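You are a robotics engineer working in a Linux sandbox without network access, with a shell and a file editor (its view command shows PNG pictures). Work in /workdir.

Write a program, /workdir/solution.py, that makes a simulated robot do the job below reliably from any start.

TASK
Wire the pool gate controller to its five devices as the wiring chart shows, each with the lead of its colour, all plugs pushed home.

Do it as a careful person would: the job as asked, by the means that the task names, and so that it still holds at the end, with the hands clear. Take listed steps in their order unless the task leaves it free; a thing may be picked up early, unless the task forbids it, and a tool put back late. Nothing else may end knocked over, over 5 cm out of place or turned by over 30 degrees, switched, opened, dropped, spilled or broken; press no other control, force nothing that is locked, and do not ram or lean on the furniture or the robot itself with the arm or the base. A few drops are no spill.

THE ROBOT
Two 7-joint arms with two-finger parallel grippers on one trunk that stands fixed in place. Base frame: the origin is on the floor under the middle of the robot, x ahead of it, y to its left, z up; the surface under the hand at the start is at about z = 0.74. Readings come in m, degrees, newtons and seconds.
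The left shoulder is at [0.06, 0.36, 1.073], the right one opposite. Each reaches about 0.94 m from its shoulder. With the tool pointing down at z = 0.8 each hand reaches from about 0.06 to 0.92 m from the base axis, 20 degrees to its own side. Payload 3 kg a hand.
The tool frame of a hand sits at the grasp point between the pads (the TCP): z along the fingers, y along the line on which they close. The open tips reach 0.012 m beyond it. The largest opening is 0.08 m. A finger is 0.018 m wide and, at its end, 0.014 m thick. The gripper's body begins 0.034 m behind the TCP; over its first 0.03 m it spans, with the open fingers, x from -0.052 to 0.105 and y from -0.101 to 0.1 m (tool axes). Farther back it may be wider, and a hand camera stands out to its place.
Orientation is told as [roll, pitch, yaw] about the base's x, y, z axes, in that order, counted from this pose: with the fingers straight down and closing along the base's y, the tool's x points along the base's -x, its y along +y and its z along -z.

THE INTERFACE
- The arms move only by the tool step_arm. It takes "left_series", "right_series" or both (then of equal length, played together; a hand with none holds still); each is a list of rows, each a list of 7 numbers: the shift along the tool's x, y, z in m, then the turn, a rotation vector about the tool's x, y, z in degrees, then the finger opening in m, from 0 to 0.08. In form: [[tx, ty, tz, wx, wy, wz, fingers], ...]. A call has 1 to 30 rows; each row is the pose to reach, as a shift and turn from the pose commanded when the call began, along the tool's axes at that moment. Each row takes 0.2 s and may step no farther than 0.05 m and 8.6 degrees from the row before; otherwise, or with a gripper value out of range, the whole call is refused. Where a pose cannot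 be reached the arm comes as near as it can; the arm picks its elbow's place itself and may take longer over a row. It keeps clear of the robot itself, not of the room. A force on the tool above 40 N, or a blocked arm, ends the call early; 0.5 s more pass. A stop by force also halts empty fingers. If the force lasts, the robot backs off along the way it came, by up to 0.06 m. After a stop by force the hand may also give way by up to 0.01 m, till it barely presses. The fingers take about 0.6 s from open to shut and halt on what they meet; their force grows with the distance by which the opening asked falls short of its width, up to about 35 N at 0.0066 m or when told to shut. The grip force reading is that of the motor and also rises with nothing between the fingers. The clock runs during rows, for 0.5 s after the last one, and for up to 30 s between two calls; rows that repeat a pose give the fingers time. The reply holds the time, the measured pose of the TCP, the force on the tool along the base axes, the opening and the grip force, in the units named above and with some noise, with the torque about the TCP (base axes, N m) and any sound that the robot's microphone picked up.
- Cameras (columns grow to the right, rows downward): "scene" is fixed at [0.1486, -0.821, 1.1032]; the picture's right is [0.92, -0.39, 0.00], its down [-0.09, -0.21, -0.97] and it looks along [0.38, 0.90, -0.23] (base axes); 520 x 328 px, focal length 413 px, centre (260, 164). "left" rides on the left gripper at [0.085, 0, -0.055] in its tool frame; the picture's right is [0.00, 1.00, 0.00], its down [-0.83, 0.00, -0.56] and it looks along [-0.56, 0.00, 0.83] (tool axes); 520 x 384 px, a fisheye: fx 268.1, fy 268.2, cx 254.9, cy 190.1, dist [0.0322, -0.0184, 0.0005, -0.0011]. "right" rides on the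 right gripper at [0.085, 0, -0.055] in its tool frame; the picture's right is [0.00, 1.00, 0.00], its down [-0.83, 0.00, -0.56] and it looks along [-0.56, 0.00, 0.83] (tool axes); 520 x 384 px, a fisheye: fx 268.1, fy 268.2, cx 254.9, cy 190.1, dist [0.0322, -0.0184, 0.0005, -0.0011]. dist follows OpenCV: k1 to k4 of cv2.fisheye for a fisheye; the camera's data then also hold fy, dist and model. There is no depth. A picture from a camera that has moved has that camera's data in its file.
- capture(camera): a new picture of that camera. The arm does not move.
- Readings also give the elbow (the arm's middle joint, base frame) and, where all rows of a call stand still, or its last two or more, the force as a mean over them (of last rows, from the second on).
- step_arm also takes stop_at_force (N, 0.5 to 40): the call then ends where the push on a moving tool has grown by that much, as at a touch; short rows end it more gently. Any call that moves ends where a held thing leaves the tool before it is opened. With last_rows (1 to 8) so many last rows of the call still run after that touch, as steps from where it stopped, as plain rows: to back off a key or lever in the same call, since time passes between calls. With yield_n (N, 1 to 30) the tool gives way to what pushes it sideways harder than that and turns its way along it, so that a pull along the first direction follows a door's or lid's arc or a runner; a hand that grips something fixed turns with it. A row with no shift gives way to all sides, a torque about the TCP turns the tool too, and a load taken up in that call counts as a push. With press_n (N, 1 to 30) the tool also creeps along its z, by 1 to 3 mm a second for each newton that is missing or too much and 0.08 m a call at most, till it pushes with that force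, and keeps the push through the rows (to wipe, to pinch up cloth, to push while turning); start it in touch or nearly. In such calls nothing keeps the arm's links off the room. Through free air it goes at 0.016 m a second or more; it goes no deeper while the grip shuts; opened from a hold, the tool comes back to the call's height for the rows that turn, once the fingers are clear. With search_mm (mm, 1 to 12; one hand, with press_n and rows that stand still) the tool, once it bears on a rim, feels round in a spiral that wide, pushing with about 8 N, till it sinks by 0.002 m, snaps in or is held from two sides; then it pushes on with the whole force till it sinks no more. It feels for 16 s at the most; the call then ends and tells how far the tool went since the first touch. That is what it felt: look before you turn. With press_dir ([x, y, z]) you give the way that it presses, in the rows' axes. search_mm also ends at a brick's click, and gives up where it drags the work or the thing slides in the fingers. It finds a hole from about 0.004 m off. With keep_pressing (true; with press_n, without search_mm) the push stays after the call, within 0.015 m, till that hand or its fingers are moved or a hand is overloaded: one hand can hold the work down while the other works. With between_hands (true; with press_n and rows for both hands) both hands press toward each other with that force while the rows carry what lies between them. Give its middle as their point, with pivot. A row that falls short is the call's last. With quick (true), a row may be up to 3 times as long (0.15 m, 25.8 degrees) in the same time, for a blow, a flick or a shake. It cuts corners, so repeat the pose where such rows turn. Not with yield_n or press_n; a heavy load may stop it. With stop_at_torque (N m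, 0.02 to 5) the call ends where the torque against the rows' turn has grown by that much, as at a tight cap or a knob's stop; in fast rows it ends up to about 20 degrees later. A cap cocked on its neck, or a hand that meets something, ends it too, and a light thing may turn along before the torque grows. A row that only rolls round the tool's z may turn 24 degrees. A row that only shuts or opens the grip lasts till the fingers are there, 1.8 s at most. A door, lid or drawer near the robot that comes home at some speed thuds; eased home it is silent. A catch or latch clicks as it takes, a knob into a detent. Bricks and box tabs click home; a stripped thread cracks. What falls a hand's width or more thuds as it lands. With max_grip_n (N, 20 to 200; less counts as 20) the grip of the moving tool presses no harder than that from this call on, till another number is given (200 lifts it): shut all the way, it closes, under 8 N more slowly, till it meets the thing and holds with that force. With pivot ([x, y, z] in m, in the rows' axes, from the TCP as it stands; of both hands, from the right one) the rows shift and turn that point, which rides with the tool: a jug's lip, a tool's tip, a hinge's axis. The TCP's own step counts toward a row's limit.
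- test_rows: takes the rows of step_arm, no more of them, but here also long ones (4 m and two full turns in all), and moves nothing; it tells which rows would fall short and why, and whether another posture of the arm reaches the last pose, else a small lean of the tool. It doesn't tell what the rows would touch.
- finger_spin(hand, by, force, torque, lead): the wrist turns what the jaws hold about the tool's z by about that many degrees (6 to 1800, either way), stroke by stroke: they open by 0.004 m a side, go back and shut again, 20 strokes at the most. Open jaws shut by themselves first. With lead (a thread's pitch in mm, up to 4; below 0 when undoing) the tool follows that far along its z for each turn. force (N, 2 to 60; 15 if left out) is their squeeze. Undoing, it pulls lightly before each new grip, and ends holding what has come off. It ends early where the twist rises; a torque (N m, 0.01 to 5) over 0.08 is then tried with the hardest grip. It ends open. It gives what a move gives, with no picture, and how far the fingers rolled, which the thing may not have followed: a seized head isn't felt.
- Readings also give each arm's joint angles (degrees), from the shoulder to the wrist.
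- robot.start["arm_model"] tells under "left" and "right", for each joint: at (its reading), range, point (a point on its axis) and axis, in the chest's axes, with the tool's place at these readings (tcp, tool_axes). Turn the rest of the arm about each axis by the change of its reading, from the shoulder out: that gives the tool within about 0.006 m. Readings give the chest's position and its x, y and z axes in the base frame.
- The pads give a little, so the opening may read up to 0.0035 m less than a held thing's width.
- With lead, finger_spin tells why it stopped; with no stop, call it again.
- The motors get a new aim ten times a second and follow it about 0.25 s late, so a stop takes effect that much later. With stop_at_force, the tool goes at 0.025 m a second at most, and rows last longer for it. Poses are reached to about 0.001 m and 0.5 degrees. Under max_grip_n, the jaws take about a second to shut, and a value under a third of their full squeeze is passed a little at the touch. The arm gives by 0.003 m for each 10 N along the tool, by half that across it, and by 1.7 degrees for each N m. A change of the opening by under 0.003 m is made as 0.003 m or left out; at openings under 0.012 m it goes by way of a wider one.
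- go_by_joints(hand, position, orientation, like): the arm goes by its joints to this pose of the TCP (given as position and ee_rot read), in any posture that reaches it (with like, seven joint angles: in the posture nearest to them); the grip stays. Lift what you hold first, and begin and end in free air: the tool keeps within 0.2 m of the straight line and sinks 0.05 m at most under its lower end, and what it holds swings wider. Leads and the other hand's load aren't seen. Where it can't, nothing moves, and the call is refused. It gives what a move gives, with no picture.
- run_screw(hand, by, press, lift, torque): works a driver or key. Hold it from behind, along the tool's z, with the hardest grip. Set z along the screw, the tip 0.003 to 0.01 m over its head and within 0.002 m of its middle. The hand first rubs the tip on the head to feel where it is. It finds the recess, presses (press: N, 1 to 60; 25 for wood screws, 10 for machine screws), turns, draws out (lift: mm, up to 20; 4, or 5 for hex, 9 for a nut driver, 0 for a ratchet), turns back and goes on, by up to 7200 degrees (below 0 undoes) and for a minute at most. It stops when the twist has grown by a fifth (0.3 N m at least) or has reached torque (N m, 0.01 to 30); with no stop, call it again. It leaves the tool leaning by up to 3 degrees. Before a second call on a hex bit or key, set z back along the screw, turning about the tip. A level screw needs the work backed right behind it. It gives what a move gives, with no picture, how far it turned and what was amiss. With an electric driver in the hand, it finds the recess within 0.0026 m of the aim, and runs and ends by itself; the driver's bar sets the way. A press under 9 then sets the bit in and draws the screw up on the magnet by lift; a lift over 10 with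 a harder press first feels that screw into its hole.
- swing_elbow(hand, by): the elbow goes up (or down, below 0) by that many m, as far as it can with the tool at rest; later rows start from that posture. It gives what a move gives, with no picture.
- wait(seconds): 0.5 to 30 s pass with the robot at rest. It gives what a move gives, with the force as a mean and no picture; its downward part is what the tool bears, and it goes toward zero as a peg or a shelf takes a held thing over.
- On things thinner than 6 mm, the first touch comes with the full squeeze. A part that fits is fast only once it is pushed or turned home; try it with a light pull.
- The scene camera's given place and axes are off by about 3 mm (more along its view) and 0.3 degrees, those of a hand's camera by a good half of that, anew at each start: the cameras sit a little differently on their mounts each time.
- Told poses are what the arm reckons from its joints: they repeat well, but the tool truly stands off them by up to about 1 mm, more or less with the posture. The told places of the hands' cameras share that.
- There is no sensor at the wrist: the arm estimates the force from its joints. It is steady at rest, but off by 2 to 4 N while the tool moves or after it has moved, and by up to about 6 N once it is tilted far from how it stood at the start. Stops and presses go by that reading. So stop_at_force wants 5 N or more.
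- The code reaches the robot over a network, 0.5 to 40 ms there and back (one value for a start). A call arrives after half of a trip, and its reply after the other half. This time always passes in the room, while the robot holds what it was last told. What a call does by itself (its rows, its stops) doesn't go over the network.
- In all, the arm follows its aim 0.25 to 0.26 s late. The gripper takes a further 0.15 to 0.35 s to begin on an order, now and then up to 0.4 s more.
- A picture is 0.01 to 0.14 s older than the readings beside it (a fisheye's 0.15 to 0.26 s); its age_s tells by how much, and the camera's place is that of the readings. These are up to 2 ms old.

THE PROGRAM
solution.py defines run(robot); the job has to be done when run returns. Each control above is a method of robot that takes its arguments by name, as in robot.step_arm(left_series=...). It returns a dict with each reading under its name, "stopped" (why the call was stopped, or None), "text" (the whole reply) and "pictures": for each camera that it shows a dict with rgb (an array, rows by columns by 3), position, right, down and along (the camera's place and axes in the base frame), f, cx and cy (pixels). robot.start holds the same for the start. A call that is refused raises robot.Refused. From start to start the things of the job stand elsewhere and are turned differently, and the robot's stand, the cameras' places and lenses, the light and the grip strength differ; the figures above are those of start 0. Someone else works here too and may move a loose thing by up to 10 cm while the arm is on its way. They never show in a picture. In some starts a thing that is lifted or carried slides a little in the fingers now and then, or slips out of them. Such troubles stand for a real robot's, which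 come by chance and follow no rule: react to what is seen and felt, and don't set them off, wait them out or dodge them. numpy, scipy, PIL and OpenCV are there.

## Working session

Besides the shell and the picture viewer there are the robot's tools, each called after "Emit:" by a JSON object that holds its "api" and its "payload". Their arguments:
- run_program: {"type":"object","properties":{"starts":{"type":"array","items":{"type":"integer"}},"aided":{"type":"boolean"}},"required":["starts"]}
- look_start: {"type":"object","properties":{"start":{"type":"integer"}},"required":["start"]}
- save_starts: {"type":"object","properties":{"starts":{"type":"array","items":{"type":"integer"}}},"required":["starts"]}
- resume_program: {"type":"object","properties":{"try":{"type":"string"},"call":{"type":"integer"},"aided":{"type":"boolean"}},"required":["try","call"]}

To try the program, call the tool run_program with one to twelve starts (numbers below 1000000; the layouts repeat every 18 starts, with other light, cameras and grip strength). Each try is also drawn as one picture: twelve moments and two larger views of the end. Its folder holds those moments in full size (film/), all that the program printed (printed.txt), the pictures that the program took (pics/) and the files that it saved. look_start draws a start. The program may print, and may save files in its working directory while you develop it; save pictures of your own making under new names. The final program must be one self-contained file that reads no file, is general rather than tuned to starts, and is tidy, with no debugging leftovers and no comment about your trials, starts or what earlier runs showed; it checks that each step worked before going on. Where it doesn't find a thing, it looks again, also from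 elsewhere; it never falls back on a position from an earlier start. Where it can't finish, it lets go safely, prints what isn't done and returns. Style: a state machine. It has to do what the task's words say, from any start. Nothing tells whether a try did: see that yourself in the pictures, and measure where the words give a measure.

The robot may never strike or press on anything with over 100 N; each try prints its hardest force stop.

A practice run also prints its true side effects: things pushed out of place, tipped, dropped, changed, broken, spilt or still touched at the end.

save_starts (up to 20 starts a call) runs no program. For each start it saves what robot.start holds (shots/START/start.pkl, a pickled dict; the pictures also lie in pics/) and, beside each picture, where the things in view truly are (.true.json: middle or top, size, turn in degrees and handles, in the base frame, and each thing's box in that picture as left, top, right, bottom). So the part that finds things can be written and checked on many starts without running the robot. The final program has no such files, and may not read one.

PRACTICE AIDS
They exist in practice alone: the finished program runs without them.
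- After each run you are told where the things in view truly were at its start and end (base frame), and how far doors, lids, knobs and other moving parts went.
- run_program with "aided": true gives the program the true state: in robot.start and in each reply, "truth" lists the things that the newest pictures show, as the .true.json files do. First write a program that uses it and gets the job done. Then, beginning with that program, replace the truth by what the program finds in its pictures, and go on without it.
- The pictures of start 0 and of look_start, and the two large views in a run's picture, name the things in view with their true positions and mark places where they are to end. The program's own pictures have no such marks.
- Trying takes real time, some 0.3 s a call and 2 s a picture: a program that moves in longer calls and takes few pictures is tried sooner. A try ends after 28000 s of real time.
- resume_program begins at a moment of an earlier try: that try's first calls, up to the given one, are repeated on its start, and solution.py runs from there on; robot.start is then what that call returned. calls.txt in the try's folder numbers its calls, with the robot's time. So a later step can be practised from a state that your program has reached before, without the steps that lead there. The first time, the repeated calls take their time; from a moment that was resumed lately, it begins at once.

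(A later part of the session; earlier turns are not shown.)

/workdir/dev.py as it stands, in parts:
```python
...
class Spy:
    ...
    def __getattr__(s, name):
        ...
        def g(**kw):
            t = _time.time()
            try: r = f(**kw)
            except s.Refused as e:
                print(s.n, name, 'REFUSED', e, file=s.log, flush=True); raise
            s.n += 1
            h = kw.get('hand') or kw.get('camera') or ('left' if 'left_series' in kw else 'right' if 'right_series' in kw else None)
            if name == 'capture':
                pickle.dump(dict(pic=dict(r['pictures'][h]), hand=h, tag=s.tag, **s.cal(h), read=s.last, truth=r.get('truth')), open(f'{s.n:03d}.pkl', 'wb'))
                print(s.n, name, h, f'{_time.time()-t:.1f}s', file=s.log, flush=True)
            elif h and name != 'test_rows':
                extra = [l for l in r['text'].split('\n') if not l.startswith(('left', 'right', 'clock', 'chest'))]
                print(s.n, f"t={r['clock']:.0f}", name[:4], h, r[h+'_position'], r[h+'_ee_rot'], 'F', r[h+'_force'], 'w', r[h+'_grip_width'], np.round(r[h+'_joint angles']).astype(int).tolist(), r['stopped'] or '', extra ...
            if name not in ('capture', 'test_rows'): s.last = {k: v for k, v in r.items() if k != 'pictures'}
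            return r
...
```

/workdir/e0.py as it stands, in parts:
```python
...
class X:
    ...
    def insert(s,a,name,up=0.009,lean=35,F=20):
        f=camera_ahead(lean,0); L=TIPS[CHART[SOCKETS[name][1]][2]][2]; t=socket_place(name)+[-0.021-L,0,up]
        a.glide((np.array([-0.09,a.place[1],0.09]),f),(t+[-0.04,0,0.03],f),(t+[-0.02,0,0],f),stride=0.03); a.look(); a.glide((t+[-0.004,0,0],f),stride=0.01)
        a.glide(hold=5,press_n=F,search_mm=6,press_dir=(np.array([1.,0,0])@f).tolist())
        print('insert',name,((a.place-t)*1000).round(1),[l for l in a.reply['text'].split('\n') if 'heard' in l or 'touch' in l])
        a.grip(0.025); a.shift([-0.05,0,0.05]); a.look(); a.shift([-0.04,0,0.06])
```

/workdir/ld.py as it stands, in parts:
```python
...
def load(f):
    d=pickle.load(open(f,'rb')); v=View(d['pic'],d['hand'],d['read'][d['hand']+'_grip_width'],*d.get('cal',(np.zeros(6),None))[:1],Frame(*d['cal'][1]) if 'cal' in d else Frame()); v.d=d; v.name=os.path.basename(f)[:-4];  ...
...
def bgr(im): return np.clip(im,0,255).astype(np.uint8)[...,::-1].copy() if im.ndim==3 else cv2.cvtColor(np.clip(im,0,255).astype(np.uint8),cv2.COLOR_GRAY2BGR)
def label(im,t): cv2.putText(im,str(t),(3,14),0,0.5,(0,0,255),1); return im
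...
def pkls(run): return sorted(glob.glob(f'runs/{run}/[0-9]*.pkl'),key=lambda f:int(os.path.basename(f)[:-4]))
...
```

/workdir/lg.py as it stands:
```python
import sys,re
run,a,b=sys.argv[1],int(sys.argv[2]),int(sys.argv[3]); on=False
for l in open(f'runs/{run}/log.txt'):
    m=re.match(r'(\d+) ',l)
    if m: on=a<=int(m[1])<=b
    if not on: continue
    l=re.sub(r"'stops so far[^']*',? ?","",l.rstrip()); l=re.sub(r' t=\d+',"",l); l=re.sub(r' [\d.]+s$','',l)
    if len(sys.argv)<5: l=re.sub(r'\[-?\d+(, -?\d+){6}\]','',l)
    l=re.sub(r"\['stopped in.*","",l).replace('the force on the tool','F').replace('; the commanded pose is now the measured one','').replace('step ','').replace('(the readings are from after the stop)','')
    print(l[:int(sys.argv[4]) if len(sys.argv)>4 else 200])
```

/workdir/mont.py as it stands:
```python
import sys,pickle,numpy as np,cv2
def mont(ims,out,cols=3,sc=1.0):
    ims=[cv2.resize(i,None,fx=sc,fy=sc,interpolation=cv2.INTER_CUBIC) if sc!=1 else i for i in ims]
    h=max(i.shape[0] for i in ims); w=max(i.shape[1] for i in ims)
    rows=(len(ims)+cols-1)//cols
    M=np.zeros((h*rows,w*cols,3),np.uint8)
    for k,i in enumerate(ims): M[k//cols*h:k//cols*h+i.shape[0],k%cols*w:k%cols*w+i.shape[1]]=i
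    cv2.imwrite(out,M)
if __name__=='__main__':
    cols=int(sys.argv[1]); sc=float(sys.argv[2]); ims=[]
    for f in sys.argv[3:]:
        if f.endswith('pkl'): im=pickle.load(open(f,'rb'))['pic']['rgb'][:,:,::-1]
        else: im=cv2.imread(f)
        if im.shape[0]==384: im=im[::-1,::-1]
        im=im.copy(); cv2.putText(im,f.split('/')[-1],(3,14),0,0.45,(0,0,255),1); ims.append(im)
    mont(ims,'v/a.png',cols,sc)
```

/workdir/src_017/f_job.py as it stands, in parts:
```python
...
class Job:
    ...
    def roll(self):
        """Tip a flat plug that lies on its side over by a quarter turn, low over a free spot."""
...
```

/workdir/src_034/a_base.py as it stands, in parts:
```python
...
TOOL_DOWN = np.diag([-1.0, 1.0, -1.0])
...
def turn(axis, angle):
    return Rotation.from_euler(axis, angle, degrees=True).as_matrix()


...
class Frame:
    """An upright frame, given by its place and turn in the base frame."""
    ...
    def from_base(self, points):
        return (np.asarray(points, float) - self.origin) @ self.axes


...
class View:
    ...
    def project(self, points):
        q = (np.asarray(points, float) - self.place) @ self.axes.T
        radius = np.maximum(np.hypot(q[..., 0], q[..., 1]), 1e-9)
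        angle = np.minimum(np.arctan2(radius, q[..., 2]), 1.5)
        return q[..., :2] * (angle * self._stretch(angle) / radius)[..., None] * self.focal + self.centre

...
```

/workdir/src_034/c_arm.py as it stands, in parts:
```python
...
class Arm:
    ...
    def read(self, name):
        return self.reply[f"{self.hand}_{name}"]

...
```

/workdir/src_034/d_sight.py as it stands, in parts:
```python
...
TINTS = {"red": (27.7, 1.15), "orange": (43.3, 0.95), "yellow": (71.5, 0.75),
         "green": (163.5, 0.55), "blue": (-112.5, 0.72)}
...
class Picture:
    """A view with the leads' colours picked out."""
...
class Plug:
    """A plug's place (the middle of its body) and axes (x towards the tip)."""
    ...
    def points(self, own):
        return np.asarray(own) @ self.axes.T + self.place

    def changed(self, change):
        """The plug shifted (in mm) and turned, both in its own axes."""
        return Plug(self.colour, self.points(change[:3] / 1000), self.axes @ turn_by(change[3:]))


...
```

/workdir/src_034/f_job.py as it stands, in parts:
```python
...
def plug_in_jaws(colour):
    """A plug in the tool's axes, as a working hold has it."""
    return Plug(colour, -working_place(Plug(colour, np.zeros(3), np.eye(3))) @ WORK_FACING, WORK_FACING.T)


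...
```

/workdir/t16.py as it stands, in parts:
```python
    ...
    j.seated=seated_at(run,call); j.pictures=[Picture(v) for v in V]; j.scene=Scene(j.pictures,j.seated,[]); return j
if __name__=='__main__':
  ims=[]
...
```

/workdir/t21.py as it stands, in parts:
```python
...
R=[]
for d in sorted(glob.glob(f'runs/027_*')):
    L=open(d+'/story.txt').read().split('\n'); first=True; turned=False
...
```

```bash
cd /workdir; cat t17.py; python lg.py 034_start60 284 288 330; python lg.py 034_start81 722 760 200
```

```text
from ld import *
ims=[]
for a in sys.argv[1:]:
    run,call=a.split(':'); run='026_start'+run if '_' not in run else run
    f=[f for f in pkls(run) if int(os.path.basename(f)[:-4])<=int(call)][-1]; v=load(f)
    ims.append(label(cv2.resize(bgr(v.rgb[170:330,185:325]),None,fx=1.3,fy=1.3),run[-2:]+':'+v.name))
mont(ims,'v/a.png',8)
284 right [0.5057, -0.0793, 0.7805] [0.3, 35.2, 56.3] F [-1.5, 0.1, -0.3] w 0.0282 [-9, 60, 54, 99, -51, 89, 11]  
285 right [0.5057, -0.0795, 0.7605] [0.3, 35.2, 56.3] F [-1.4, 1.5, 1.3] w 0.0282 [-8, 63, 53, 98, -53, 88, 12]  
286 right [0.5057, -0.0794, 0.7606] [0.3, 35.2, 56.3] F [-1.5, 1.5, 1.1] w 0.0143 [-8, 62, 53, 98, -53, 88, 12]  
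287 right [0.5059, -0.0796, 0.7875] [0.3, 35.2, 56.2] F [-0.5, 1.2, -1.3] w 0.0 [-10, 60, 55, 99, -51, 89, 11] stopped in row 2 (right hand): the held thing left the tool 
  SNAG d pose is now the measured one
! grasp the lead did not come up
288 right [0.5059, -0.0796, 0.7874] [0.3, 35.2, 56.2] F [-0.4, 1.2, -1.3] w 0.012 [-10, 60, 55, 99, -51, 89, 11]  
722 right [0.6601, -0.1741, 0.7628] [-0.2, 35.0, 140.8] F [5.6, -1.1, 5.4] w 0.0141 [-24, 58, 51, 110, -103, 62, -53]  []
  took 230] y-39 reach8 hy-39 l35 g6 o28 c1.0 w 0.0141
723 right [0.6585, -0.1742, 0.8345] [0.0, 34.9, 141.0] F [1.2, -1.9, 0.8] w 0.0141 [-29, 50, 58, 114, -96, 63, -58]  []
724 right [0.6402, -0.1744, 0.8348] [0.0, 34.9, 141.0] F [3.5, -0.6, 1.3] w 0.0141 [-30, 48, 58, 118, -96, 63, -56]  []
725 right [0.6402, -0.0942, 0.835] [-0.2, 35.0, -180.0] F [1.3, -3.0, -1.3] w 0.0141 [-30, 52, 58, 117, -110, 44, -81]  []
726 right [0.6404, -0.0387, 0.8346] [-0.1, 35.0, -180.0] F [0.1, -3.0, 0.2] w 0.0139 [-23, 55, 58, 112, -108, 48, -81]  []
727 right [0.7006, -0.0386, 0.8029] [-0.1, 35.0, -180.0] F [3.0, -3.1, -1.0] w 0.0139 [-18, 64, 54, 99, -109, 46, -87]  []
729 capture right
  aim [-1.1 -0.3  5.3] push
730 right [0.72, -0.0383, 0.7993] [-0.1, 35.0, 179.5] F [0.3, -2.9, -0.3] w 0.0139 [-16, 66, 53, 94, -107, 46, -89]  []
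731 right [0.7217, -0.0375, 0.7993] [-0.1, 34.8, 179.6] F [-12.2, -5.9, 2.3] w 0.0139 [-16, 66, 53, 94, -107, 46, -90]  []
732 right [0.7253, -0.0393, 0.7919] [-0.3, 34.5, 179.0] F [-0.2, -2.9, 1.1] w 0.0139 [-15, 66, 51, 92, -106, 44, -90] stopped in row 6 (right hand): it sank and bears again, or is held from two sides 
  push [-9.7 -1.1 -7. ] search
733 right [0.7012, -0.0397, 0.7911] [-0.3, 34.5, 179.0] F [2.4, -2.9, -0.2] w 0.0139 [-16, 63, 51, 98, -107, 44, -86]  []
734 right [0.7022, -0.0386, 0.7988] [0.1, 34.9, 179.3] F [1.7, -2.8, -1.9] w 0.0139 [-16, 62, 51, 98, -107, 45, -86]  []
736 capture right
  aim [0.6 0.4 0.8] push
737 right [0.7201, -0.038, 0.7981] [0.1, 34.9, 179.3] F [3.0, -0.6, -1.2] w 0.0139 [-14, 64, 50, 94, -105, 44, -89]  []
738 right [0.7218, -0.037, 0.7977] [0.1, 34.8, 179.4] F [-11.1, -6.1, 0.1] w 0.0139 [-14, 64, 50, 93, -105, 44, -89]  []
739 right [0.725, -0.039, 0.7919] [-0.2, 34.4, 179.3] F [-0.1, -2.6, -0.8] w 0.0139 [-13, 64, 49, 92, -104, 42, -90] stopped in row 6 (right hand): it sank and bears again, or is held from two sides [
  push [-9.4 -0.5 -6.2] search
740 right [0.7251, -0.0387, 0.7916] [-0.1, 35.0, 179.1] F [-20.2, -8.2, 0.9] w 0.0139 [-13, 64, 48, 92, -104, 42, -88]  []
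741 right [0.7252, -0.0387, 0.7917] [-0.1, 34.9, 179.2] F [-21.3, -7.4, 0.5] w 0.0139 [-13, 64, 48, 92, -104, 42, -89]  []
742 right [0.7256, -0.0388, 0.7929] [0.1, 32.8, 179.4] F [-23.4, -7.0, 3.9] w 0.0139 [-13, 64, 49, 92, -101, 43, -92]  []
743 right [0.7254, -0.0389, 0.7905] [0.0, 37.4, 179.1] F [-24.1, -6.7, 4.4] w 0.0139 [-12, 63, 47, 93, -108, 42, -85]  []
744 right [0.726, -0.0387, 0.7935] [0.1, 31.6, 179.2] F [-27.1, -7.7, 4.3] w 0.0139 [-13, 64, 49, 91, -98, 43, -94]  []
  ease 5  release
745 right [0.7257, -0.0387, 0.7935] [0.0, 31.5, 179.2] F [1.9, -3.1, 0.8] w 0.0258 [-13, 64, 48, 91, -98, 43, -94]  []
746 right [0.6897, -0.0426, 0.8374] [0.1, 35.7, -179.9] F [1.1, -3.3, 0.1] w 0.0258 [-17, 54, 51, 103, -103, 42, -85]  []
747 right [0.6789, -0.0378, 0.8397] [0.2, 35.0, -179.9] F [2.3, -2.5, -2.3] w 0.05 [-17, 53, 51, 104, -102, 43, -85]  []
749 capture right
750 right [0.678, -0.0135, 0.8387] [0.3, 34.9, -179.9] F [1.8, -0.8, -1.1] w 0.05 [-13, 54, 51, 102, -101, 44, -85]  []
752 capture right
753 right [0.6792, -0.0638, 0.8385] [-0.6, 34.9, 179.7] F [2.2, -2.7, -0.6] w 0.05 [-20, 52, 51, 107, -103, 40, -84]  []
755 capture right
    gap READER None
  release survey 9
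756 go_b left [0.63, 0.4008, 0.9413] [-0.1, 9.9, 0.0] F [-0.5, 1.8, -2.0] w 0.0602 [-62, 37, 66, 111, -36, 68, 20]  []
758 capture left
759 right [0.6652, -0.0633, 0.9304] [-0.6, 34.9, 179.7] F [3.8, -1.9, 1.9] w 0.0599 [-26, 41, 59, 113, -91, 41, -92]  []
760 go_b right [0.647, -0.0055, 0.9354] [-17.7, 2.4, 84.0] F [1.7, -3.5, 2.0] w 0.0599 [-18, 48, 63, 100, -69, 60, -13]  []
```

```bash
cd /workdir; python - <<'E'
from ld import *
ims=[]
for call in (729,736,781,827,977,995):
    f=[f for f in pkls('034_start81') if int(os.path.basename(f)[:-4])<=call][-1]; v=load(f)
    ims.append(label(cv2.resize(bgr(v.rgb[150:330,185:325]),None,fx=1.6,fy=1.6,interpolation=cv2.INTER_CUBIC),v.name))
mont(ims,'v/a.png',6)
E
```

```text
(no output)
```

View /workdir/v/a.png

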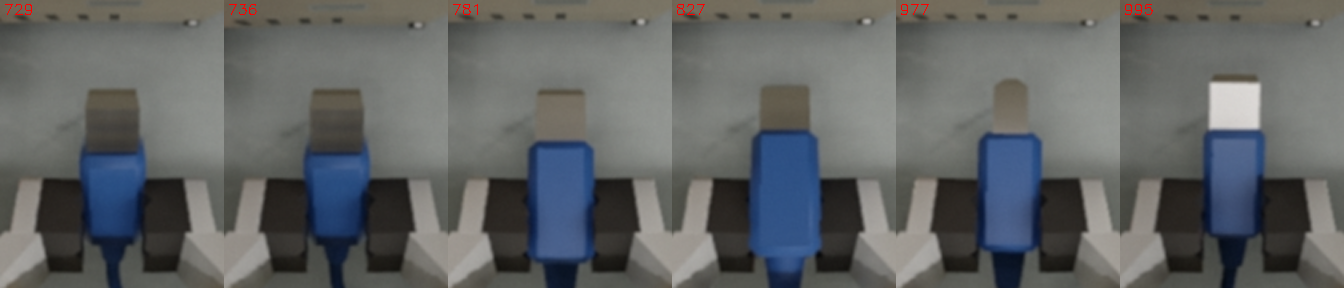

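```bash
cd /workdir; cat ld.py; cat t20.py; nproc; head -30 runs/034_start81/story.txt | cut -c1-150 | sed -n 12,30p
```

```text
import pickle,glob,json,sys,time,os
from mont import mont
for _f in sorted(glob.glob('/workdir/src/*.py')): exec(compile(open(_f).read(),_f,'exec'))
def load(f):
    d=pickle.load(open(f,'rb')); v=View(d['pic'],d['hand'],d['read'][d['hand']+'_grip_width'],*d.get('cal',(np.zeros(6),None))[:1],Frame(*d['cal'][1]) if 'cal' in d else Frame()); v.d=d; v.name=os.path.basename(f)[:-4]; return v
def views(run): return [load(f) for f in sorted(glob.glob(run+'/[0-9]*.pkl'))]
SURV=['runs/013_start0']+sorted(glob.glob('runs/014_*'),key=lambda s:int(s.split('start')[1]))
def bgr(im): return np.clip(im,0,255).astype(np.uint8)[...,::-1].copy() if im.ndim==3 else cv2.cvtColor(np.clip(im,0,255).astype(np.uint8),cv2.COLOR_GRAY2BGR)
def label(im,t): cv2.putText(im,str(t),(3,14),0,0.5,(0,0,255),1); return im
COL=dict(green=(0,160,0),red=(0,0,255),yellow=(0,220,230),orange=(0,130,255),blue=(255,60,0))
def draw_plan(pl,plugs,sc=1.5,extra=()):
    im=np.full(pl.cables['red'].shape+(3,),255.); im[pl.X>0]=200
    for c in TINTS: a=pl.cables[c][...,None]; im=im*(1-a)+a*np.array(COL[c])
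    im=cv2.resize(im[::-1,::-1].astype(np.uint8),None,fx=sc,fy=sc,interpolation=cv2.INTER_CUBIC)
    px=lambda p:(np.c_[(pl.Y[-1]-p[:,1])/pl.PITCH+.5,(pl.X[-1]-p[:,0])/pl.PITCH+.5]*sc-.5).round().astype(np.int32)
    for p in plugs:
        cv2.polylines(im,[px(p.points(np.array([[.013,.0075,0],[.026,0,0],[.013,-.0075,0],[-.013,-.0075,0],[-.013,.0075,0]])))],True,(0,0,0),1)
        if p.cable is not None: cv2.polylines(im,[px(p.cable)],False,(0,0,0),1)
    for e in extra: cv2.polylines(im,[px(np.array(e))],False,(255,0,255),1)
    return im
def truth_plugs(V,P):
    T={}
    for v in V:
        for t in v.d.get('truth') or []:
            if 'plug' in t['name']:
                c=t['name'].split()[0]; u=heading(t['yaw']+90); L=TIPS[CHART[c][2]][2]
                T[c,tuple(t['centre'])]=(c,P.from_base(np.array(t['centre'])+(0.012-L)/2*u),wrap(t['yaw']+90),t['tilt'])
    return list(T.values())
def seated_at(run,call):
    seated={}
    for l in open(f'runs/{run}/story.txt'):
        w=l.split()
        if not w or not w[0].isdigit() or int(w[0])>call: continue
        if w[1]=='gap':
            name=' '.join(w[2:-1]); g=w[-1]
            if g=='None' or float(g)>2.2: seated.pop(name,None)
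            else: seated[name]=float(g)/1000
    return seated
def pkls(run): return sorted(glob.glob(f'runs/{run}/[0-9]*.pkl'),key=lambda f:int(os.path.basename(f)[:-4]))
def survey_at(run,call,n=None):
    "pictures of the survey that ended at a call"
    fs=[f for f in pkls(run) if int(os.path.basename(f)[:-4])<=call]; V=[]
    for f in fs[::-1]:
        v=load(f)
        if abs(v.place[0]+0.2)>0.01 or v.place[2]<0.2 or len(V)>=(n or 9): break
        V.append(v)
    return V[::-1]
def choices(run):
    return [(int(l.split()[0]),l.split(None,1)[1].strip()) for l in open(f'runs/{run}/story.txt') if len(l.split())>1 and l.split()[1].startswith('#')]
import re,glob,sys,numpy as np,collections
rows=[]
for d in sorted(glob.glob(f'runs/{sys.argv[1]}_*')):
    L=open(d+'/log.txt').read().split('\n'); cur='?'; steps=[]; aim=''
    for l in L:
        if l.startswith('#'): cur=(re.search(r'(\w+)->',l) or [0,'RS'])[1]
        m=re.match(r'(\d+) t=\d+ step.*?(left|right) \[([-\d., ]+)\] \[([-\d., ]+)\] F \[([-\d., ]+)\]',l)
        if m: steps.append((int(m[1]),np.array(eval(m[3])),np.array(eval(m[4])),np.array(eval(m[5])),'snap' in l))
        if l.startswith('  aim'): aim=re.sub(r'\s+',' ',l[6:]).replace(' push','')
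        if l.startswith('  push'): p=re.sub(r'\s+',' ',l[7:]); k=len(steps)
        if l.startswith('  reseat'): p='reseat'; k=len(steps); aim=''
        if l.startswith('  ease'):
            s=steps[k-1:]
            out=' '.join(f"{(b[1][0]-a[1][0])*1000:4.1f}({b[3][1]:.0f},{b[3][2]:.0f}){'S' if b[4] else ''}" for a,b in zip(s,s[1:]))
            rows.append((cur,len(s),f"{d[-2:]} {s[0][0]} {cur[:3]} z{s[0][1][2]*1000-790:.1f} {aim} {p} | {out}"))
print(collections.Counter((c,n-1) for c,n,_ in rows))
for c,n,r in sorted(rows):
    if n>int(sys.argv[2]): print(r)
2
124   drew [-195.  115.]
138 #4 plug in r green->exit button at[-228, -362] y-91 reach8 hy-91 l35 g2 o28 c0.0 
145   took 361] y-90 reach8 hy-90 l35 g2 o28 c0.0 w 0.0143
152   aim [ 1.1 -0.   0.8] push
154   push [-4.4 -0.5  0.3]  
156   ease 2 S release
161     gap exit button 0.7
161   release survey 1
173 #5 plug in r yellow->network box at[-180, -226] y-94 reach8 hy-94 l35 g2 o28 c0.0 
180   took 224] y-94 reach8 hy-94 l35 g2 o28 c0.0 w 0.0143
187   aim [ 0.7 -0.4 -1.8] push
189   push [-5.2 -1.2  0.8]  
191   ease 2 S release
196     gap network box 0.4
196   release survey 2
209 #6 plug in l blue->card reader at[-168, 258] y90 reach8 hy90 l35 g2 o28 c0.0 
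216   took , 258] y90 reach8 hy90 l35 g2 o28 c0.0 w 0.0143
223   aim [-0.4  0.8  0.7] push
225   push [-5.3  0.1 -0.5]  
```

```bash
cd /workdir; cat > t23.py <<'E'
from ld import *
import re
D=[]
for d in sorted(glob.glob('runs/03[34]_*')+glob.glob('runs/027_*')):
    L=[l for l in open(d+'/story.txt').read().split('\n') if l.strip()]
    col=None;g=2;first=True
    for i,l in enumerate(L):
        w=l.split()
        if len(w)<2: continue
        if w[1].startswith('#'):
            m=re.search(r'(\w+)->',l); col=m and m[1]; first=True
        if w[1]=='took': g=int(re.search(r' g(\d+) ',l)[1])
        if w[1]=='aim':
            out=[]
            for k in L[i+1:i+4]:
                k=re.sub(r'\s+',' ',k).split(' ',1)[1]
                if k.startswith(('push','ease')): out.append(k)
                else: break
            f=f'{d}/{int(w[0]):03d}.pkl'
            if os.path.exists(f) and col: D.append(dict(f=f,col=col,g=g,first=first,aim=re.sub(r'\s+',' ',l),out=' | '.join(out)))
            first=False
pickle.dump(D,open('aimset.pkl','wb')); print(len(D))
import collections
print(collections.Counter((('S' in x['out']), 'search' in x['out'], (re.search(r'ease (\d)',x['out']) or [0,'-'])[1]) for x in D))
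E
python t23.py
python - <<'E'
import sys; sys.path.insert(0,'/workdir')
from ld import *
D=pickle.load(open('/workdir/aimset.pkl','rb'))
bad=[x for x in D if x['out'] and 'S' not in x['out']]
ims=[]
for x in bad[:40]:
    v=load(x['f']); ims.append(label(cv2.resize(bgr(v.rgb[165:325,205:305]),None,fx=1.3,fy=1.3,interpolation=cv2.INTER_CUBIC),x['f'][14:16]+':'+v.name))
    print(x['f'][5:],x['g'],x['aim'],x['out'])
mont(ims,'/workdir/v/a.png',10)
E
```

```text
415
Counter({(True, False, '2'): 276, (True, False, '5'): 28, (True, False, '3'): 23, (False, False, '-'): 21, (True, True, '2'): 20, (False, False, '5'): 15, (False, True, '-'): 14, (False, True, '5'): 8, (True, False, '4'): 4, (True, False, '6'): 2, (True, True, '6'): 2, (True, True, '5'): 1, (True, True, '3'): 1})
027_start37/249.pkl 2 249 aim [ 3.6 -0.4 -4.6] push push [-11.7 0.2 0.3]  | ease 5 back_off
027_start37/260.pkl 2 260 aim [-0.4 -0. 0. ] push push [-11.8 1.3 0.5]  | ease 5 back_off
027_start37/444.pkl 6 444 aim [-0.2 -0.6 3. ] push push [-12.5 8.7 -2.5] search 
027_start37/451.pkl 6 451 aim [-2.9 -0.1 0.8] push push [-14.7 3. -1.9] search 
027_start37/543.pkl 6 543 aim [ 1.9 -0.5 -0.2] push push [-11.4 0.1 -0.1]  | ease 5 back_off
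027_start37/554.pkl 6 554 aim [-0.2 0.1 -0.4] push push [-11. -0.1 -0.5]  | ease 5 release
027_start41/511.pkl 6 511 aim [ 3.1 -0.5 1.2] push push [-9.5 -1.4 -3.6] search  | ease 5 release
027_start43/550.pkl 6 550 aim [ 0.7 -1.3 -0.7] push push [-7.4 -0.3 -0. ]  | ease 5 release
027_start45/467.pkl 6 467 aim [ 8.1 1.3 -3.7] push push [-10.6 4. -4.3] search  | ease 5 back_off
027_start45/479.pkl 6 479 aim [-0.1 -0.3 -1.6] push push [-1.7 0.3 -0. ]  | ease 5 release
027_start46/478.pkl 2 478 aim [ 1.3 0.6 -3.1] push push [-4.9 -0.1 -0.5]  | ease 5 release
027_start47/483.pkl 6 483 aim [ 2.6 -1.5 -8.1] push push [-12.2 -0.2 -0.6]  | ease 5 release
027_start51/641.pkl 6 641 aim [ 1.9 -1.4 1.7] push push [-3.7 -0.8 -5.5] search  | ease 5 back_off
027_start51/653.pkl 6 653 aim [-0.7 0.3 0.1] push push [-7.5 -0.7 0. ]  | ease 5 back_off
027_start53/393.pkl 6 393 aim [ 1.6 0.6 -4.7] push push [-10.2 -0.5 1.3]  | ease 5 release
033_start37/628.pkl 6 628 aim [12.3 -0.7 0.7] push push [-5.4 -0.4 0.8]  | ease 5 release
033_start54/354.pkl 6 354 aim [ 4.8 -0.2 4. ] push push [-9.3 -0.8 -7.8] search 
033_start54/361.pkl 6 361 aim [-0.9 0. 1.9] push push [-9.9 2.1 -4.8] search  | ease 5 release
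033_start57/649.pkl 2 649 aim [-3.4 -1.4 5.6] push push [-8. 0.3 -5.3] search  | ease 5 release
033_start63/918.pkl 6 918 aim [-2.8 0.5 -0.4] push push [-13.6 5.3 1.3] search 
033_start63/925.pkl 6 925 aim [ 2.4 -0.1 -2. ] push push [-11.1 5.9 1.6] search 
033_start63/1178.pkl 6 1178 aim [-0.1 0.7 8.4] push push [-11.9 -1.5 6. ] search 
033_start63/1185.pkl 6 1185 aim [ 1.4 0.3 -2.1] push push [-10.2 6.5 1.6] search 
034_start58/234.pkl 6 234 aim [-9.3 0.9 3.8] push push [-22.6 -1.1 8.4] search 
034_start58/241.pkl 6 241 aim [-2.7 -1.8 1. ] push push [-20.4 -5.2 -2.2] search 
034_start60/464.pkl 2 464 aim [ 1.8 -0.4 -0.1] push push [-5.6 -2.7 1.3] search  | ease 5 release
034_start60/597.pkl 2 597 aim [2.5 0.8 3.1] push push [-9.3 -0.8 -0. ]  | ease 5 release
034_start61/257.pkl 2 257 aim [ 3.1 -1. -2.6] push push [-6.8 -0.8 -1. ]  | ease 5 release
034_start68/428.pkl 2 428 aim [ 2.3 -0. 1.6] push push [-8. 0.6 1.7]  | ease 5 release
034_start69/708.pkl 2 708 aim [-0.5 -1.9 -0.5] push push [-11.2 5.3 1.7] search 
034_start69/715.pkl 2 715 aim [-0.4 -0. -1.7] push push [-11.7 6. 1. ] search 
034_start69/781.pkl 2 781 aim [-2.1 -1.2 8.8] push push [-9. -1.7 6.1] search 
034_start69/788.pkl 2 788 aim [-0.4 -0.3 0.2] push push [-9.5 6.9 -1.9] search 
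034_start81/729.pkl 6 729 aim [-1.1 -0.3 5.3] push push [-9.7 -1.1 -7. ] search 
034_start81/736.pkl 6 736 aim [0.6 0.4 0.8] push push [-9.4 -0.5 -6.2] search  | ease 5 release
034_start81/781.pkl 2 781 aim [-0.3 -0.1 0.8] push push [-8.4 -1.9 4.3] search  | ease 5 release
034_start81/827.pkl 2 827 aim [2.8 0.3 2.2] push push [-9.5 1. 0.5]  | ease 5 release
```

View /workdir/v/a.png

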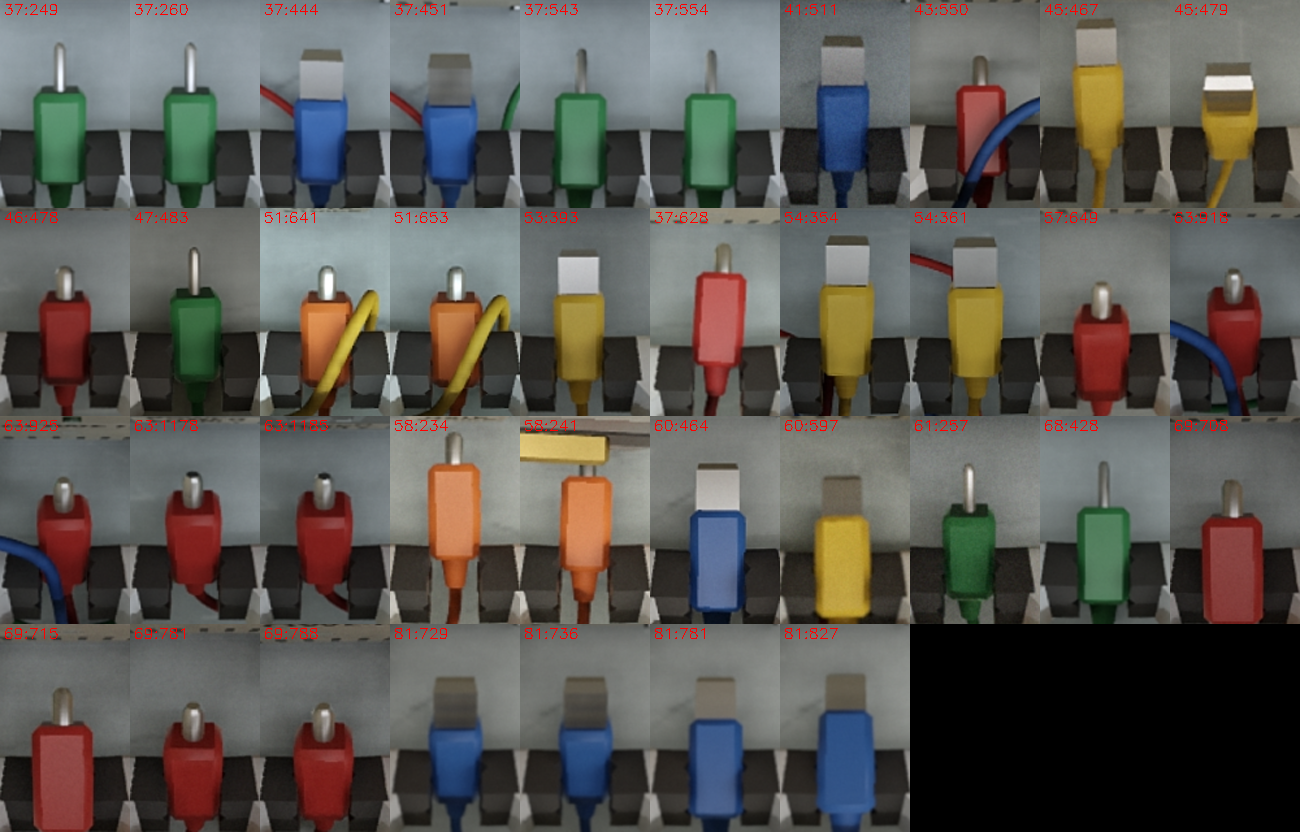

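```bash
cd /workdir; cat > t24.py <<'E'
from ld import *
import re
D=pickle.load(open('aimset.pkl','rb'))
EDGES = np.array([np.linspace([x, side * y, z], [x + 10, side * y, z], 7) for side in (1, -1)
                        for y, z in ((5.25, 7.5), (7.5, 5.25)) for x in (-10.5, 0.5)]
                       + [np.linspace([side*x, -4.5, z], [side*x, 4.5, z], 7) for side in (1,-1)
                          for x, z in ((11.25, 7.5), (13.5, 5.25))]) / 1000
def fit2(picture, guess, spread, EDGES=EDGES):
    view, steps, each = picture.view, np.arange(-300, 301) / 10, np.arange(len(EDGES))
    image = cv2.GaussianBlur(view.rgb.astype(np.float32), (0, 0), 0.6) / max(view.rgb.mean(), 1)
    def middles(change):
        return view.project(guess.changed(change * spread).points(EDGES)).mean(1)
    change = np.zeros(6)
    for reach in (2.5, 0.6, 0.0):
        pixels = view.project(guess.changed(change * spread).points(EDGES))
        normals = (pixels[:, -1] - pixels[:, 0])[:, ::-1] * [1, -1]
        normals /= np.linalg.norm(normals, axis=1, keepdims=True)
        lines = (pixels[:, None] + steps[:, None, None] * normals[:, None, None]).astype(np.float32)
        profiles = np.array([cv2.remap(image, line, None, cv2.INTER_CUBIC).mean(1) for line in lines])
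        strength = np.linalg.norm(np.roll(profiles, 5, 1) - np.roll(profiles, -5, 1), axis=-1)
        slopes = np.array([((middles(change + step) - middles(change)) * normals).sum(1) for step in np.eye(6)])
        counts = [41, 21, 7, 1, 3, 3]
        trials = reach * np.array(list(itertools.product(*(np.linspace(-1, 1, n) * (n > 1) for n in counts))))*[1,1,1,1,0.4,1]
        cells = np.clip(np.round((trials @ slopes - steps[0]) * 10).astype(int), 20, len(steps) - 21)
        sc=np.sqrt(strength[each, cells] + 0.01).sum(1) - 0.02 * ((change + trials) ** 2).sum(1)
        best = np.argmax(sc)
        near = np.argmax(strength[each[:, None], cells[best][:, None] + np.arange(-12, 13)], axis=1)
        peaks = cells[best] + near - 12
        weights = np.clip(strength[each, peaks] / 0.1, 0, 1) * (near % 24 > 0)
        found = pixels.mean(1) + steps[peaks, None] * normals
        change = least_squares(lambda c: np.r_[((middles(c) - found) * normals).sum(1) * weights / 0.25, c],
                               change + trials[best], loss="soft_l1").x
    return guess.changed(change * spread), sc[best], ((middles(change) - found) * normals).sum(1)*(weights>0), weights
def guess_of(x,v):
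    r=v.d['read']; h=v.hand; fr=Frame(*v.d['cal'][1])
    at=fr.from_base(r[h+'_position']); F=fr.axes.T@turn('xyz',r[h+'_ee_rot'])@TOOL_DOWN
    p=plug_in_jaws(x['col']); g=Plug(x['col'],at+F@p.place,F@p.axes); g.place[2]-=0.0045*(x['g']==6)-0.0005
    return g
def pitch(p): return np.degrees(np.arcsin(p.axes[2,0]))
if __name__=='__main__':
    good=[x for x in D if x['first'] and 'ease 2 S' in x['out'] and 'search' not in x['out']][::5]
    R=[];t=time.time()
    for x in good:
        v=load(x['f']); g=guess_of(x,v); P=Picture(v)
        p,s,res,w=fit2(P,g,np.array([4,1,2.5,0.01,0.5,1])); R.append(np.r_[res,w])
    R=np.array(R); np.set_printoptions(precision=2,suppress=True,linewidth=150)
    print(len(R),time.time()-t); print('res med',np.median(R[:,:12],0)); print('res sd',R[:,:12].std(0)); print('w',R[:,12:].mean(0))
E
python t24.py
```

```text
55 8.003037929534912
res med [ 0.03  0.15  0.12  0.08 -0.12 -0.14  0.   -0.15  0.1   0.04  0.   -0.2 ]
res sd [0.27 0.25 0.44 0.21 0.26 0.26 0.59 0.25 0.33 0.37 0.31 0.31]
w [1.   1.   0.77 0.99 0.98 1.   0.71 1.   1.   0.95 0.23 0.93]
```

```bash
cd /workdir; cat > t25.py <<'E'
from t24 import *
from multiprocessing import Pool
def one(x):
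    v=load(x['f']); g=guess_of(x,v); P=Picture(v); out=[]
    for p0 in (-24,-12,0,12,24,36):
        g0=g.changed(np.array([0,0,0,0,-p0,0.])); g0.place[2]+=0.008*np.sin(np.radians(p0))
        p,s,res,w=fit2(P,g0,np.array([4,1,2.5,0.01,6,1])); out.append((s,pitch(p),*((p.place-g.place)*1000),p0,np.sqrt(np.mean(res**2))))
    return np.array(out)
if __name__=='__main__':
    with Pool(2) as pool: R=pool.map(one,D)
    pickle.dump(R,open('pitchres.pkl','wb'))
E
OMP_NUM_THREADS=1 timeout 570 python t25.py; cat > t26.py <<'E'
from t24 import *
R=pickle.load(open('pitchres.pkl','rb'))
np.set_printoptions(precision=1,suppress=True,linewidth=170)
def best(r): return r[np.argmax(r[:,0]-0.0002*r[:,1]**2)]
good=[best(r) for x,r in zip(D,R) if 'ease 2 S' in x['out'] and 'search' not in x['out']]
G=np.array(good); print(len(G),'pitch pct',np.percentile(G[:,1],[0,2,10,25,50,75,90,98,100]))
for c in TINTS:
    G=np.array([best(r) for x,r in zip(D,R) if 'ease 2 S' in x['out'] and 'search' not in x['out'] and x['col']==c]); print(c,len(G),np.percentile(G[:,1],[2,10,50,90,98]))
for x,r in zip(D,R):
    b=best(r); ok='ease 2 S' in x['out'] and 'search' not in x['out']
    if x['out'] and (not ok and 'ease 3' not in x['out'] or abs(b[1])>12): print(x['f'][5:8],x['f'][14:-4],x['col'][:3],f"p{b[1]:.0f}",b[2:5],f"ds{b[0]-r[2,0]:.2f}",x['out'].replace('push','').replace('release',''))
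E
python t26.py
```

```text
276 pitch pct [-11.2 -10.3  -6.8  -4.   -2.3  -0.8   1.    8.4  15. ]
red 61 [-9.9 -6.4 -2.6 -0.1  5.8]
orange 60 [-10.   -6.9  -2.9   2.4   5.9]
yellow 47 [-8.  -6.9 -3.5 -0.3  7.6]
green 58 [-7.4 -3.5 -1.3  2.8 10.5]
blue 50 [-11.   -8.8  -2.    0.8   5.6]
027 37/249 gre p0 [ 1.4 -0.4 -3.5] ds0.00  [-11.7 0.2 0.3]  | ease 5 back_off
027 37/260 gre p-8 [ 0.4 -0.5 -1.6] ds0.00  [-11.8 1.3 0.5]  | ease 5 back_off
027 37/407 yel p-2 [ 1.2 -0.3 -2. ] ds0.00  [-10. -0.2 -0.5]  | ease 5 S 
027 37/444 blu p14 [ 2.  -0.6  1.9] ds0.41  [-12.5 8.7 -2.5] search 
027 37/451 blu p22 [ 0.8 -0.7  0.2] ds0.45  [-14.7 3. -1.9] search 
027 37/487 blu p-4 [-0.1 -0.4  3.3] ds0.00  [-6.2 -1.7 -3.5] search  | ease 2 S 
027 37/543 gre p-15 [-0.1 -0.5 -0. ] ds0.10  [-11.4 0.1 -0.1]  | ease 5 back_off
027 37/554 gre p-17 [-0.4 -0.5  0.7] ds0.14  [-11. -0.1 -0.5]  | ease 5 
027 37/619 gre p-6 [ 0.6 -0.7  2.5] ds0.00  [-7.7 -0.7 1.2]  | ease 4 S 
027 38/228 yel p-6 [-0.8 -0.3 -2.6] ds0.24  [-11.1 -0.4 -0.6]  | ease 5 S 
027 38/450 gre p-1 [ 0.2  1.1 -0.5] ds0.00  [-11.6 0.5 -1.3]  | ease 5 S 
027 38/520 blu p2 [ 0.6 -0.3 -1.7] ds0.00  [-11.1 -0.2 -0.1]  | ease 5 S 
027 39/484 yel p-3 [ 1.8 -0.9 -2.6] ds0.00  [-7.7 -0.3 0.3]  | ease 5 S 
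027 40/305 gre p7 [ 1.  -1.3 -0.3] ds0.00  [-7.1 -0.2 -0.1]  | ease 5 S 
027 40/429 blu p9 [ 1.3 -0.8 -2.3] ds0.00  [-3.9 0. 4.8] search  | ease 5 S 
027 41/208 ora p-3 [ 0.5 -0.4  2.2] ds0.00  [-4.7 -0.6 -3.5] search  | ease 2 S 
027 41/245 yel p-4 [ 1.6 -0.1 -0.9] ds0.00  [-11.1 -0.3 -0.3]  | ease 5 S 
027 41/326 blu p0 [ 0.8  1.  -0.4] ds0.00  [-5. 1.2 0.9] search  | ease 2 S 
027 41/474 red p1 [ 1.3  1.1 -0.3] ds0.00  [-5. 1.2 0. ] search  | ease 2 S 
027 41/511 blu p8 [ 4.  -0.4  1. ] ds0.00  [-9.5 -1.4 -3.6] search  | ease 5 
027 42/344 blu p-3 [-1.2  1.3 -2.3] ds0.00  [-9.5 0.5 0.8]  | ease 5 S 
027 42/437 blu p-2 [-0.1  0.2 -2.6] ds0.00  [-4.2 -0.6 0. ] search  | ease 2 S 
027 43/550 red p-12 [-0.6 -1.3 -0.7] ds0.07  [-7.4 -0.3 -0. ]  | ease 5 
027 45/234 yel p-2 [ 1.3  0.4 -0.6] ds0.00  [-10.1 -0. -0.3]  | ease 5 S 
027 45/430 gre p-13 [1.2 0.5 1.4] ds0.14  [-8.8 -0.8 -0.8]  | ease 5 S 
027 45/467 yel p1 [ 8.4  1.3 -3.9] ds0.00  [-10.6 4. -4.3] search  | ease 5 back_off
027 45/479 yel p25 [6.  0.3 0.2] ds0.48  [-1.7 0.3 -0. ]  | ease 5 
027 45/546 blu p2 [ 1.   0.  -0.1] ds0.11  [-9.7 0.5 -0.1]  | ease 5 S 
027 45/671 yel p-3 [ 0.6  0.6 -2.5] ds0.00  [-6.1 -0.8 0.4]  | ease 5 S 
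027 46/109 gre p1 [ 1.1 -0.6  0.7] ds0.00  [-9.4 -0.9 -1.7]  | ease 5 S 
027 46/182 yel p0 [ 0.  -0.5 -1.7] ds0.00  [-5.1 -2. 0.2] search  | ease 2 S 
027 46/219 gre p-3 [-0.8  0.8 -0.8] ds0.00  [-11. 0.1 -0.7]  | ease 5 S 
027 46/314 blu p-8 [-0.1 -0.5  0.4] ds0.00  [-4.5 -2.1 1.1] search  | ease 2 S 
027 46/478 red p-17 [-0.8  0.6 -2.6] ds0.08  [-4.9 -0.1 -0.5]  | ease 5 
027 47/233 gre p2 [ 1.1 -0.5 -0.8] ds0.00  [-12.2 0.8 0.2]  | ease 5 S 
027 47/273 yel p-3 [-0.1 -0.1 -1.7] ds0.00  [-4.3 2.2 0.7] search  | ease 2 S 
027 47/424 blu p-1 [ 1.6 -0.4 -2.5] ds0.00  [-10.7 0.9 0.6]  | ease 5 S 
027 47/483 gre p3 [ 3.5 -1.4 -5.8] ds0.00  [-12.2 -0.2 -0.6]  | ease 5 
027 47/525 gre p11 [ 2.2 -1.8 -3.2] ds0.10  [-10.8 -1.6 -0.4]  | ease 5 S 
027 47/637 ora p13 [ 1.9 -0.4 -0.6] ds0.21  [-8. 0.3 0.5]  | ease 6 S 
027 47/762 red p-8 [-1.2 -1.5 -1.5] ds0.03  [-4.6 -1.2 1.8]  | ease 4 S 
027 51/152 gre p-3 [-0.8 -1.4 -2.1] ds0.00  [-10.7 -0.2 -0.5]  | ease 5 S 
027 51/223 yel p-3 [-0.2 -1.4 -0.3] ds0.00  [-5.5 -1.3 0.6] search  | ease 2 S 
027 51/371 blu p-1 [ 0.1 -1.2 -1.4] ds0.00  [-11.3 0. -0.7]  | ease 5 S 
027 51/641 ora p11 [-0.1 -1.2 -0.2] ds0.19  [-3.7 -0.8 -5.5] search  | ease 5 back_off
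027 51/653 ora p12 [-0.4 -1.1 -0.7] ds0.29  [-7.5 -0.7 0. ]  | ease 5 back_off
027 53/150 gre p-11 [-0.1  0.   2. ] ds0.05  [-7.3 -0.7 -1.8]  | ease 5 S 
027 53/393 yel p-2 [ 1.1  0.6 -0.5] ds0.08  [-10.2 -0.5 1.3]  | ease 5 
027 53/646 ora p-13 [-0.6  0.6 -0.5] ds0.08  [-5.6 -0.4 1.2]  | ease 3 S 
033 37/221 gre p4 [ 2.1 -0.3  1.1] ds0.01  [-4.3 -0.3 -1. ]  | ease 4 S 
033 37/332 ora p4 [ 1.  -0.2 -2.4] ds0.00  [-3.8 -2.8 2.5] search  | ease 2 S 
033 37/628 red p-12 [11.4 -0.8 -0.2] ds0.21  [-5.4 -0.4 0.8]  | ease 5 
033 45/400 ora p15 [ 0.   0.5 -1.9] ds0.25  [-1.9 -0.7 -1.2]  | ease 2 S 
033 45/705 yel p-10 [ 1.8 -0.1  1.1] ds0.02  [-5.9 -0. 0.6]  | ease 5 S 
033 52/478 yel p-5 [-0.7  0.6 -1.1] ds0.03  [-9.2 -0.2 -1.2]  | ease 5 S 
033 54/223 ora p-6 [ 0.1 -0.5 -3.7] ds0.04  [-3.2 -0.2 1.7] search  | ease 2 S 
033 54/260 yel p-11 [-0.3 -0.4 -0.1] ds0.04  [-5.5 0.1 -0.3]  | ease 5 S 
033 54/354 yel p3 [ 5.  -0.2  4.3] ds0.11  [-9.3 -0.8 -7.8] search 
033 54/361 yel p5 [ 4.7 -0.   4.1] ds0.00  [-9.9 2.1 -4.8] search  | ease 5 
033 54/561 blu p-9 [ 0.3 -0.6  0.5] ds0.02  [-5.9 0. -0.7]  | ease 5 S 
033 55/294 yel p5 [ 0.4  0.2 -1.5] ds0.00  [-4.6 0.3 -2.2] search  | ease 2 S 
033 57/649 red p17 [-0.4 -1.4  5.1] ds0.49  [-8. 0.3 -5.3] search  | ease 5 
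033 63/516 ora p4 [-0.7  0.7 -2.2] ds0.00  [-3.7 1.1 1. ] search  | ease 2 S 
033 63/918 red p25 [2.7 0.8 2.2] ds0.39  [-13.6 5.3 1.3] search 
033 63/925 red p16 [0.7 0.7 3.4] ds0.18  [-11.1 5.9 1.6] search 
033 63/1178 red p25 [4.1 0.8 4.8] ds0.76  [-11.9 -1.5 6. ] search 
033 63/1185 red p28 [4.  0.7 5.5] ds0.68  [-10.2 6.5 1.6] search 
033 65/387 blu p-6 [-1.9  0.2 -0.2] ds0.00  [-3.9 -1.2 0.1] search  | ease 2 S 
034 56/573 blu p6 [ 1.5 -1.2  0.8] ds0.11  [-7.4 -0.6 -3.8] search  | ease 6 S 
034 58/234 ora p-1 [13.2 -0.8 -0.8] ds1.30  [-22.6 -1.1 8.4] search 
034 58/241 ora p-15 [ 8.6 -0.4 -3.5] ds0.13  [-20.4 -5.2 -2.2] search 
034 59/226 ora p-10 [-0.3 -0.7 -0.1] ds0.04  [-4.9 -0.3 1.4]  | ease 5 S 
034 60/221 gre p-2 [ 1.7 -0.3 -0.3] ds0.00  [-3.8 -1.8 0.1] search  | ease 2 S 
034 60/464 blu p-14 [ 0.3 -0.5  0.5] ds0.10  [-5.6 -2.7 1.3] search  | ease 5 
034 60/556 ora p7 [ 0.1  1.1 -1. ] ds0.00  [-4. -0. -1.]  | ease 4 S 
034 60/597 yel p21 [-2.1  0.5  5.7] ds0.26  [-9.3 -0.8 -0. ]  | ease 5 
034 61/163 yel p-4 [ 7.  -1.1 -2.8] ds0.02  [-4.1 -1.7 0.2] search  | ease 2 S 
034 61/257 gre p-11 [ 1.7 -1.1 -2.5] ds0.08  [-6.8 -0.8 -1. ]  | ease 5 
034 61/571 red p-8 [ 1.9 -0.9 -1.7] ds0.04  [-3.5 -0.4 -1.9]  | ease 6 S 
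034 61/712 blu p-10 [ 0.8 -0.7 -0.6] ds0.01  [-7.9 0.7 0.3]  | ease 5 S 
034 62/611 yel p-10 [-0.7 -0.9 -0.8] ds0.04  [-6.1 -0. 0.8]  | ease 5 S 
034 66/354 ora p-2 [ 5.  -0.8  2.1] ds0.00  [-3.4 1.9 -3.6] search  | ease 2 S 
034 67/518 blu p-5 [ 0.5 -0.  -1.6] ds0.01  [-4.8 -0.7 -0.9] search  | ease 2 S 
034 67/627 red p-10 [0.5 0.9 0.7] ds0.03  [-5.5 -0.2 0. ]  | ease 5 S 
034 68/428 gre p-12 [ 0.8 -0.1  1.1] ds0.04  [-8. 0.6 1.7]  | ease 5 
034 69/708 red p15 [-1.  -0.9 13. ] ds0.65  [-11.2 5.3 1.7] search 
034 69/715 red p16 [-1.5 -1.2 12.8] ds0.52  [-11.7 6. 1. ] search 
034 69/781 red p22 [-1.3 -1.1  5.6] ds0.71  [-9. -1.7 6.1] search 
034 69/788 red p28 [-0.3 -1.4  5.6] ds0.99  [-9.5 6.9 -1.9] search 
034 69/847 red p0 [ 4.1 -1.5  0.7] ds0.00  [-4.3 -0.9 -4.7] search  | ease 6 S 
034 81/461 ora p3 [-0.9  0.1  2.2] ds0.00  [-4. -1.6 -3.8] search  | ease 2 S 
034 81/658 yel p-1 [-0.9  0.2 -0.9] ds0.00  [-5. -1. -0.5] search  | ease 2 S 
034 81/729 blu p20 [ 2.9 -0.3  5.5] ds0.52  [-9.7 -1.1 -7. ] search 
034 81/736 blu p19 [2.9 0.  4.1] ds0.58  [-9.4 -0.5 -6.2] search  | ease 5 
034 81/781 blu p-22 [-1.7 -0.2  2.5] ds0.17  [-8.4 -1.9 4.3] search  | ease 5 
034 81/827 blu p-33 [1.5 0.1 5.6] ds0.63  [-9.5 1. 0.5]  | ease 5 
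```

```bash
cd /workdir; python - <<'E'
import glob,pickle,os
for d in sorted(glob.glob('runs/*')):
    fs=glob.glob(d+'/[0-9]*.pkl')
    if not fs: continue
    try: x=pickle.load(open(fs[0],'rb'))
    except Exception: continue
    if isinstance(x,dict) and x.get('truth'):
        n=sum('aim' in l for l in open(d+'/log.txt')) if os.path.exists(d+'/log.txt') else -1
        print(d[5:],len(fs),n,end='; '); last=x
print(); print([t for t in last['truth'] if 'plug' in t['name']][:2])
E
```

```text
012_start0 2 0; 013_start0 10 0; 014_start1 10 0; 014_start10 10 0; 014_start11 10 0; 014_start12 10 0; 014_start2 10 0; 014_start26 10 0; 014_start3 10 0; 014_start4 10 0; 014_start5 10 0; 014_start6 10 0; 014_start7 10 0; 014_start9 10 0; 015_start0 23 0; 015_start1 23 0; 015_start3 23 0; 016_start2 30 0; 
[{'name': 'blue plug', 'centre': [0.679, 0.33, 0.747], 'size': [0.015, 0.015, 0.051], 'yaw': 0.0, 'tilt': 90, 'foot_top_z': [0.74, 0.755]}, {'name': 'blue plug', 'centre': [0.682, -0.245, 0.747], 'size': [0.015, 0.015, 0.051], 'yaw': -180.0, 'tilt': 90, 'foot_top_z': [0.74, 0.755]}]
```

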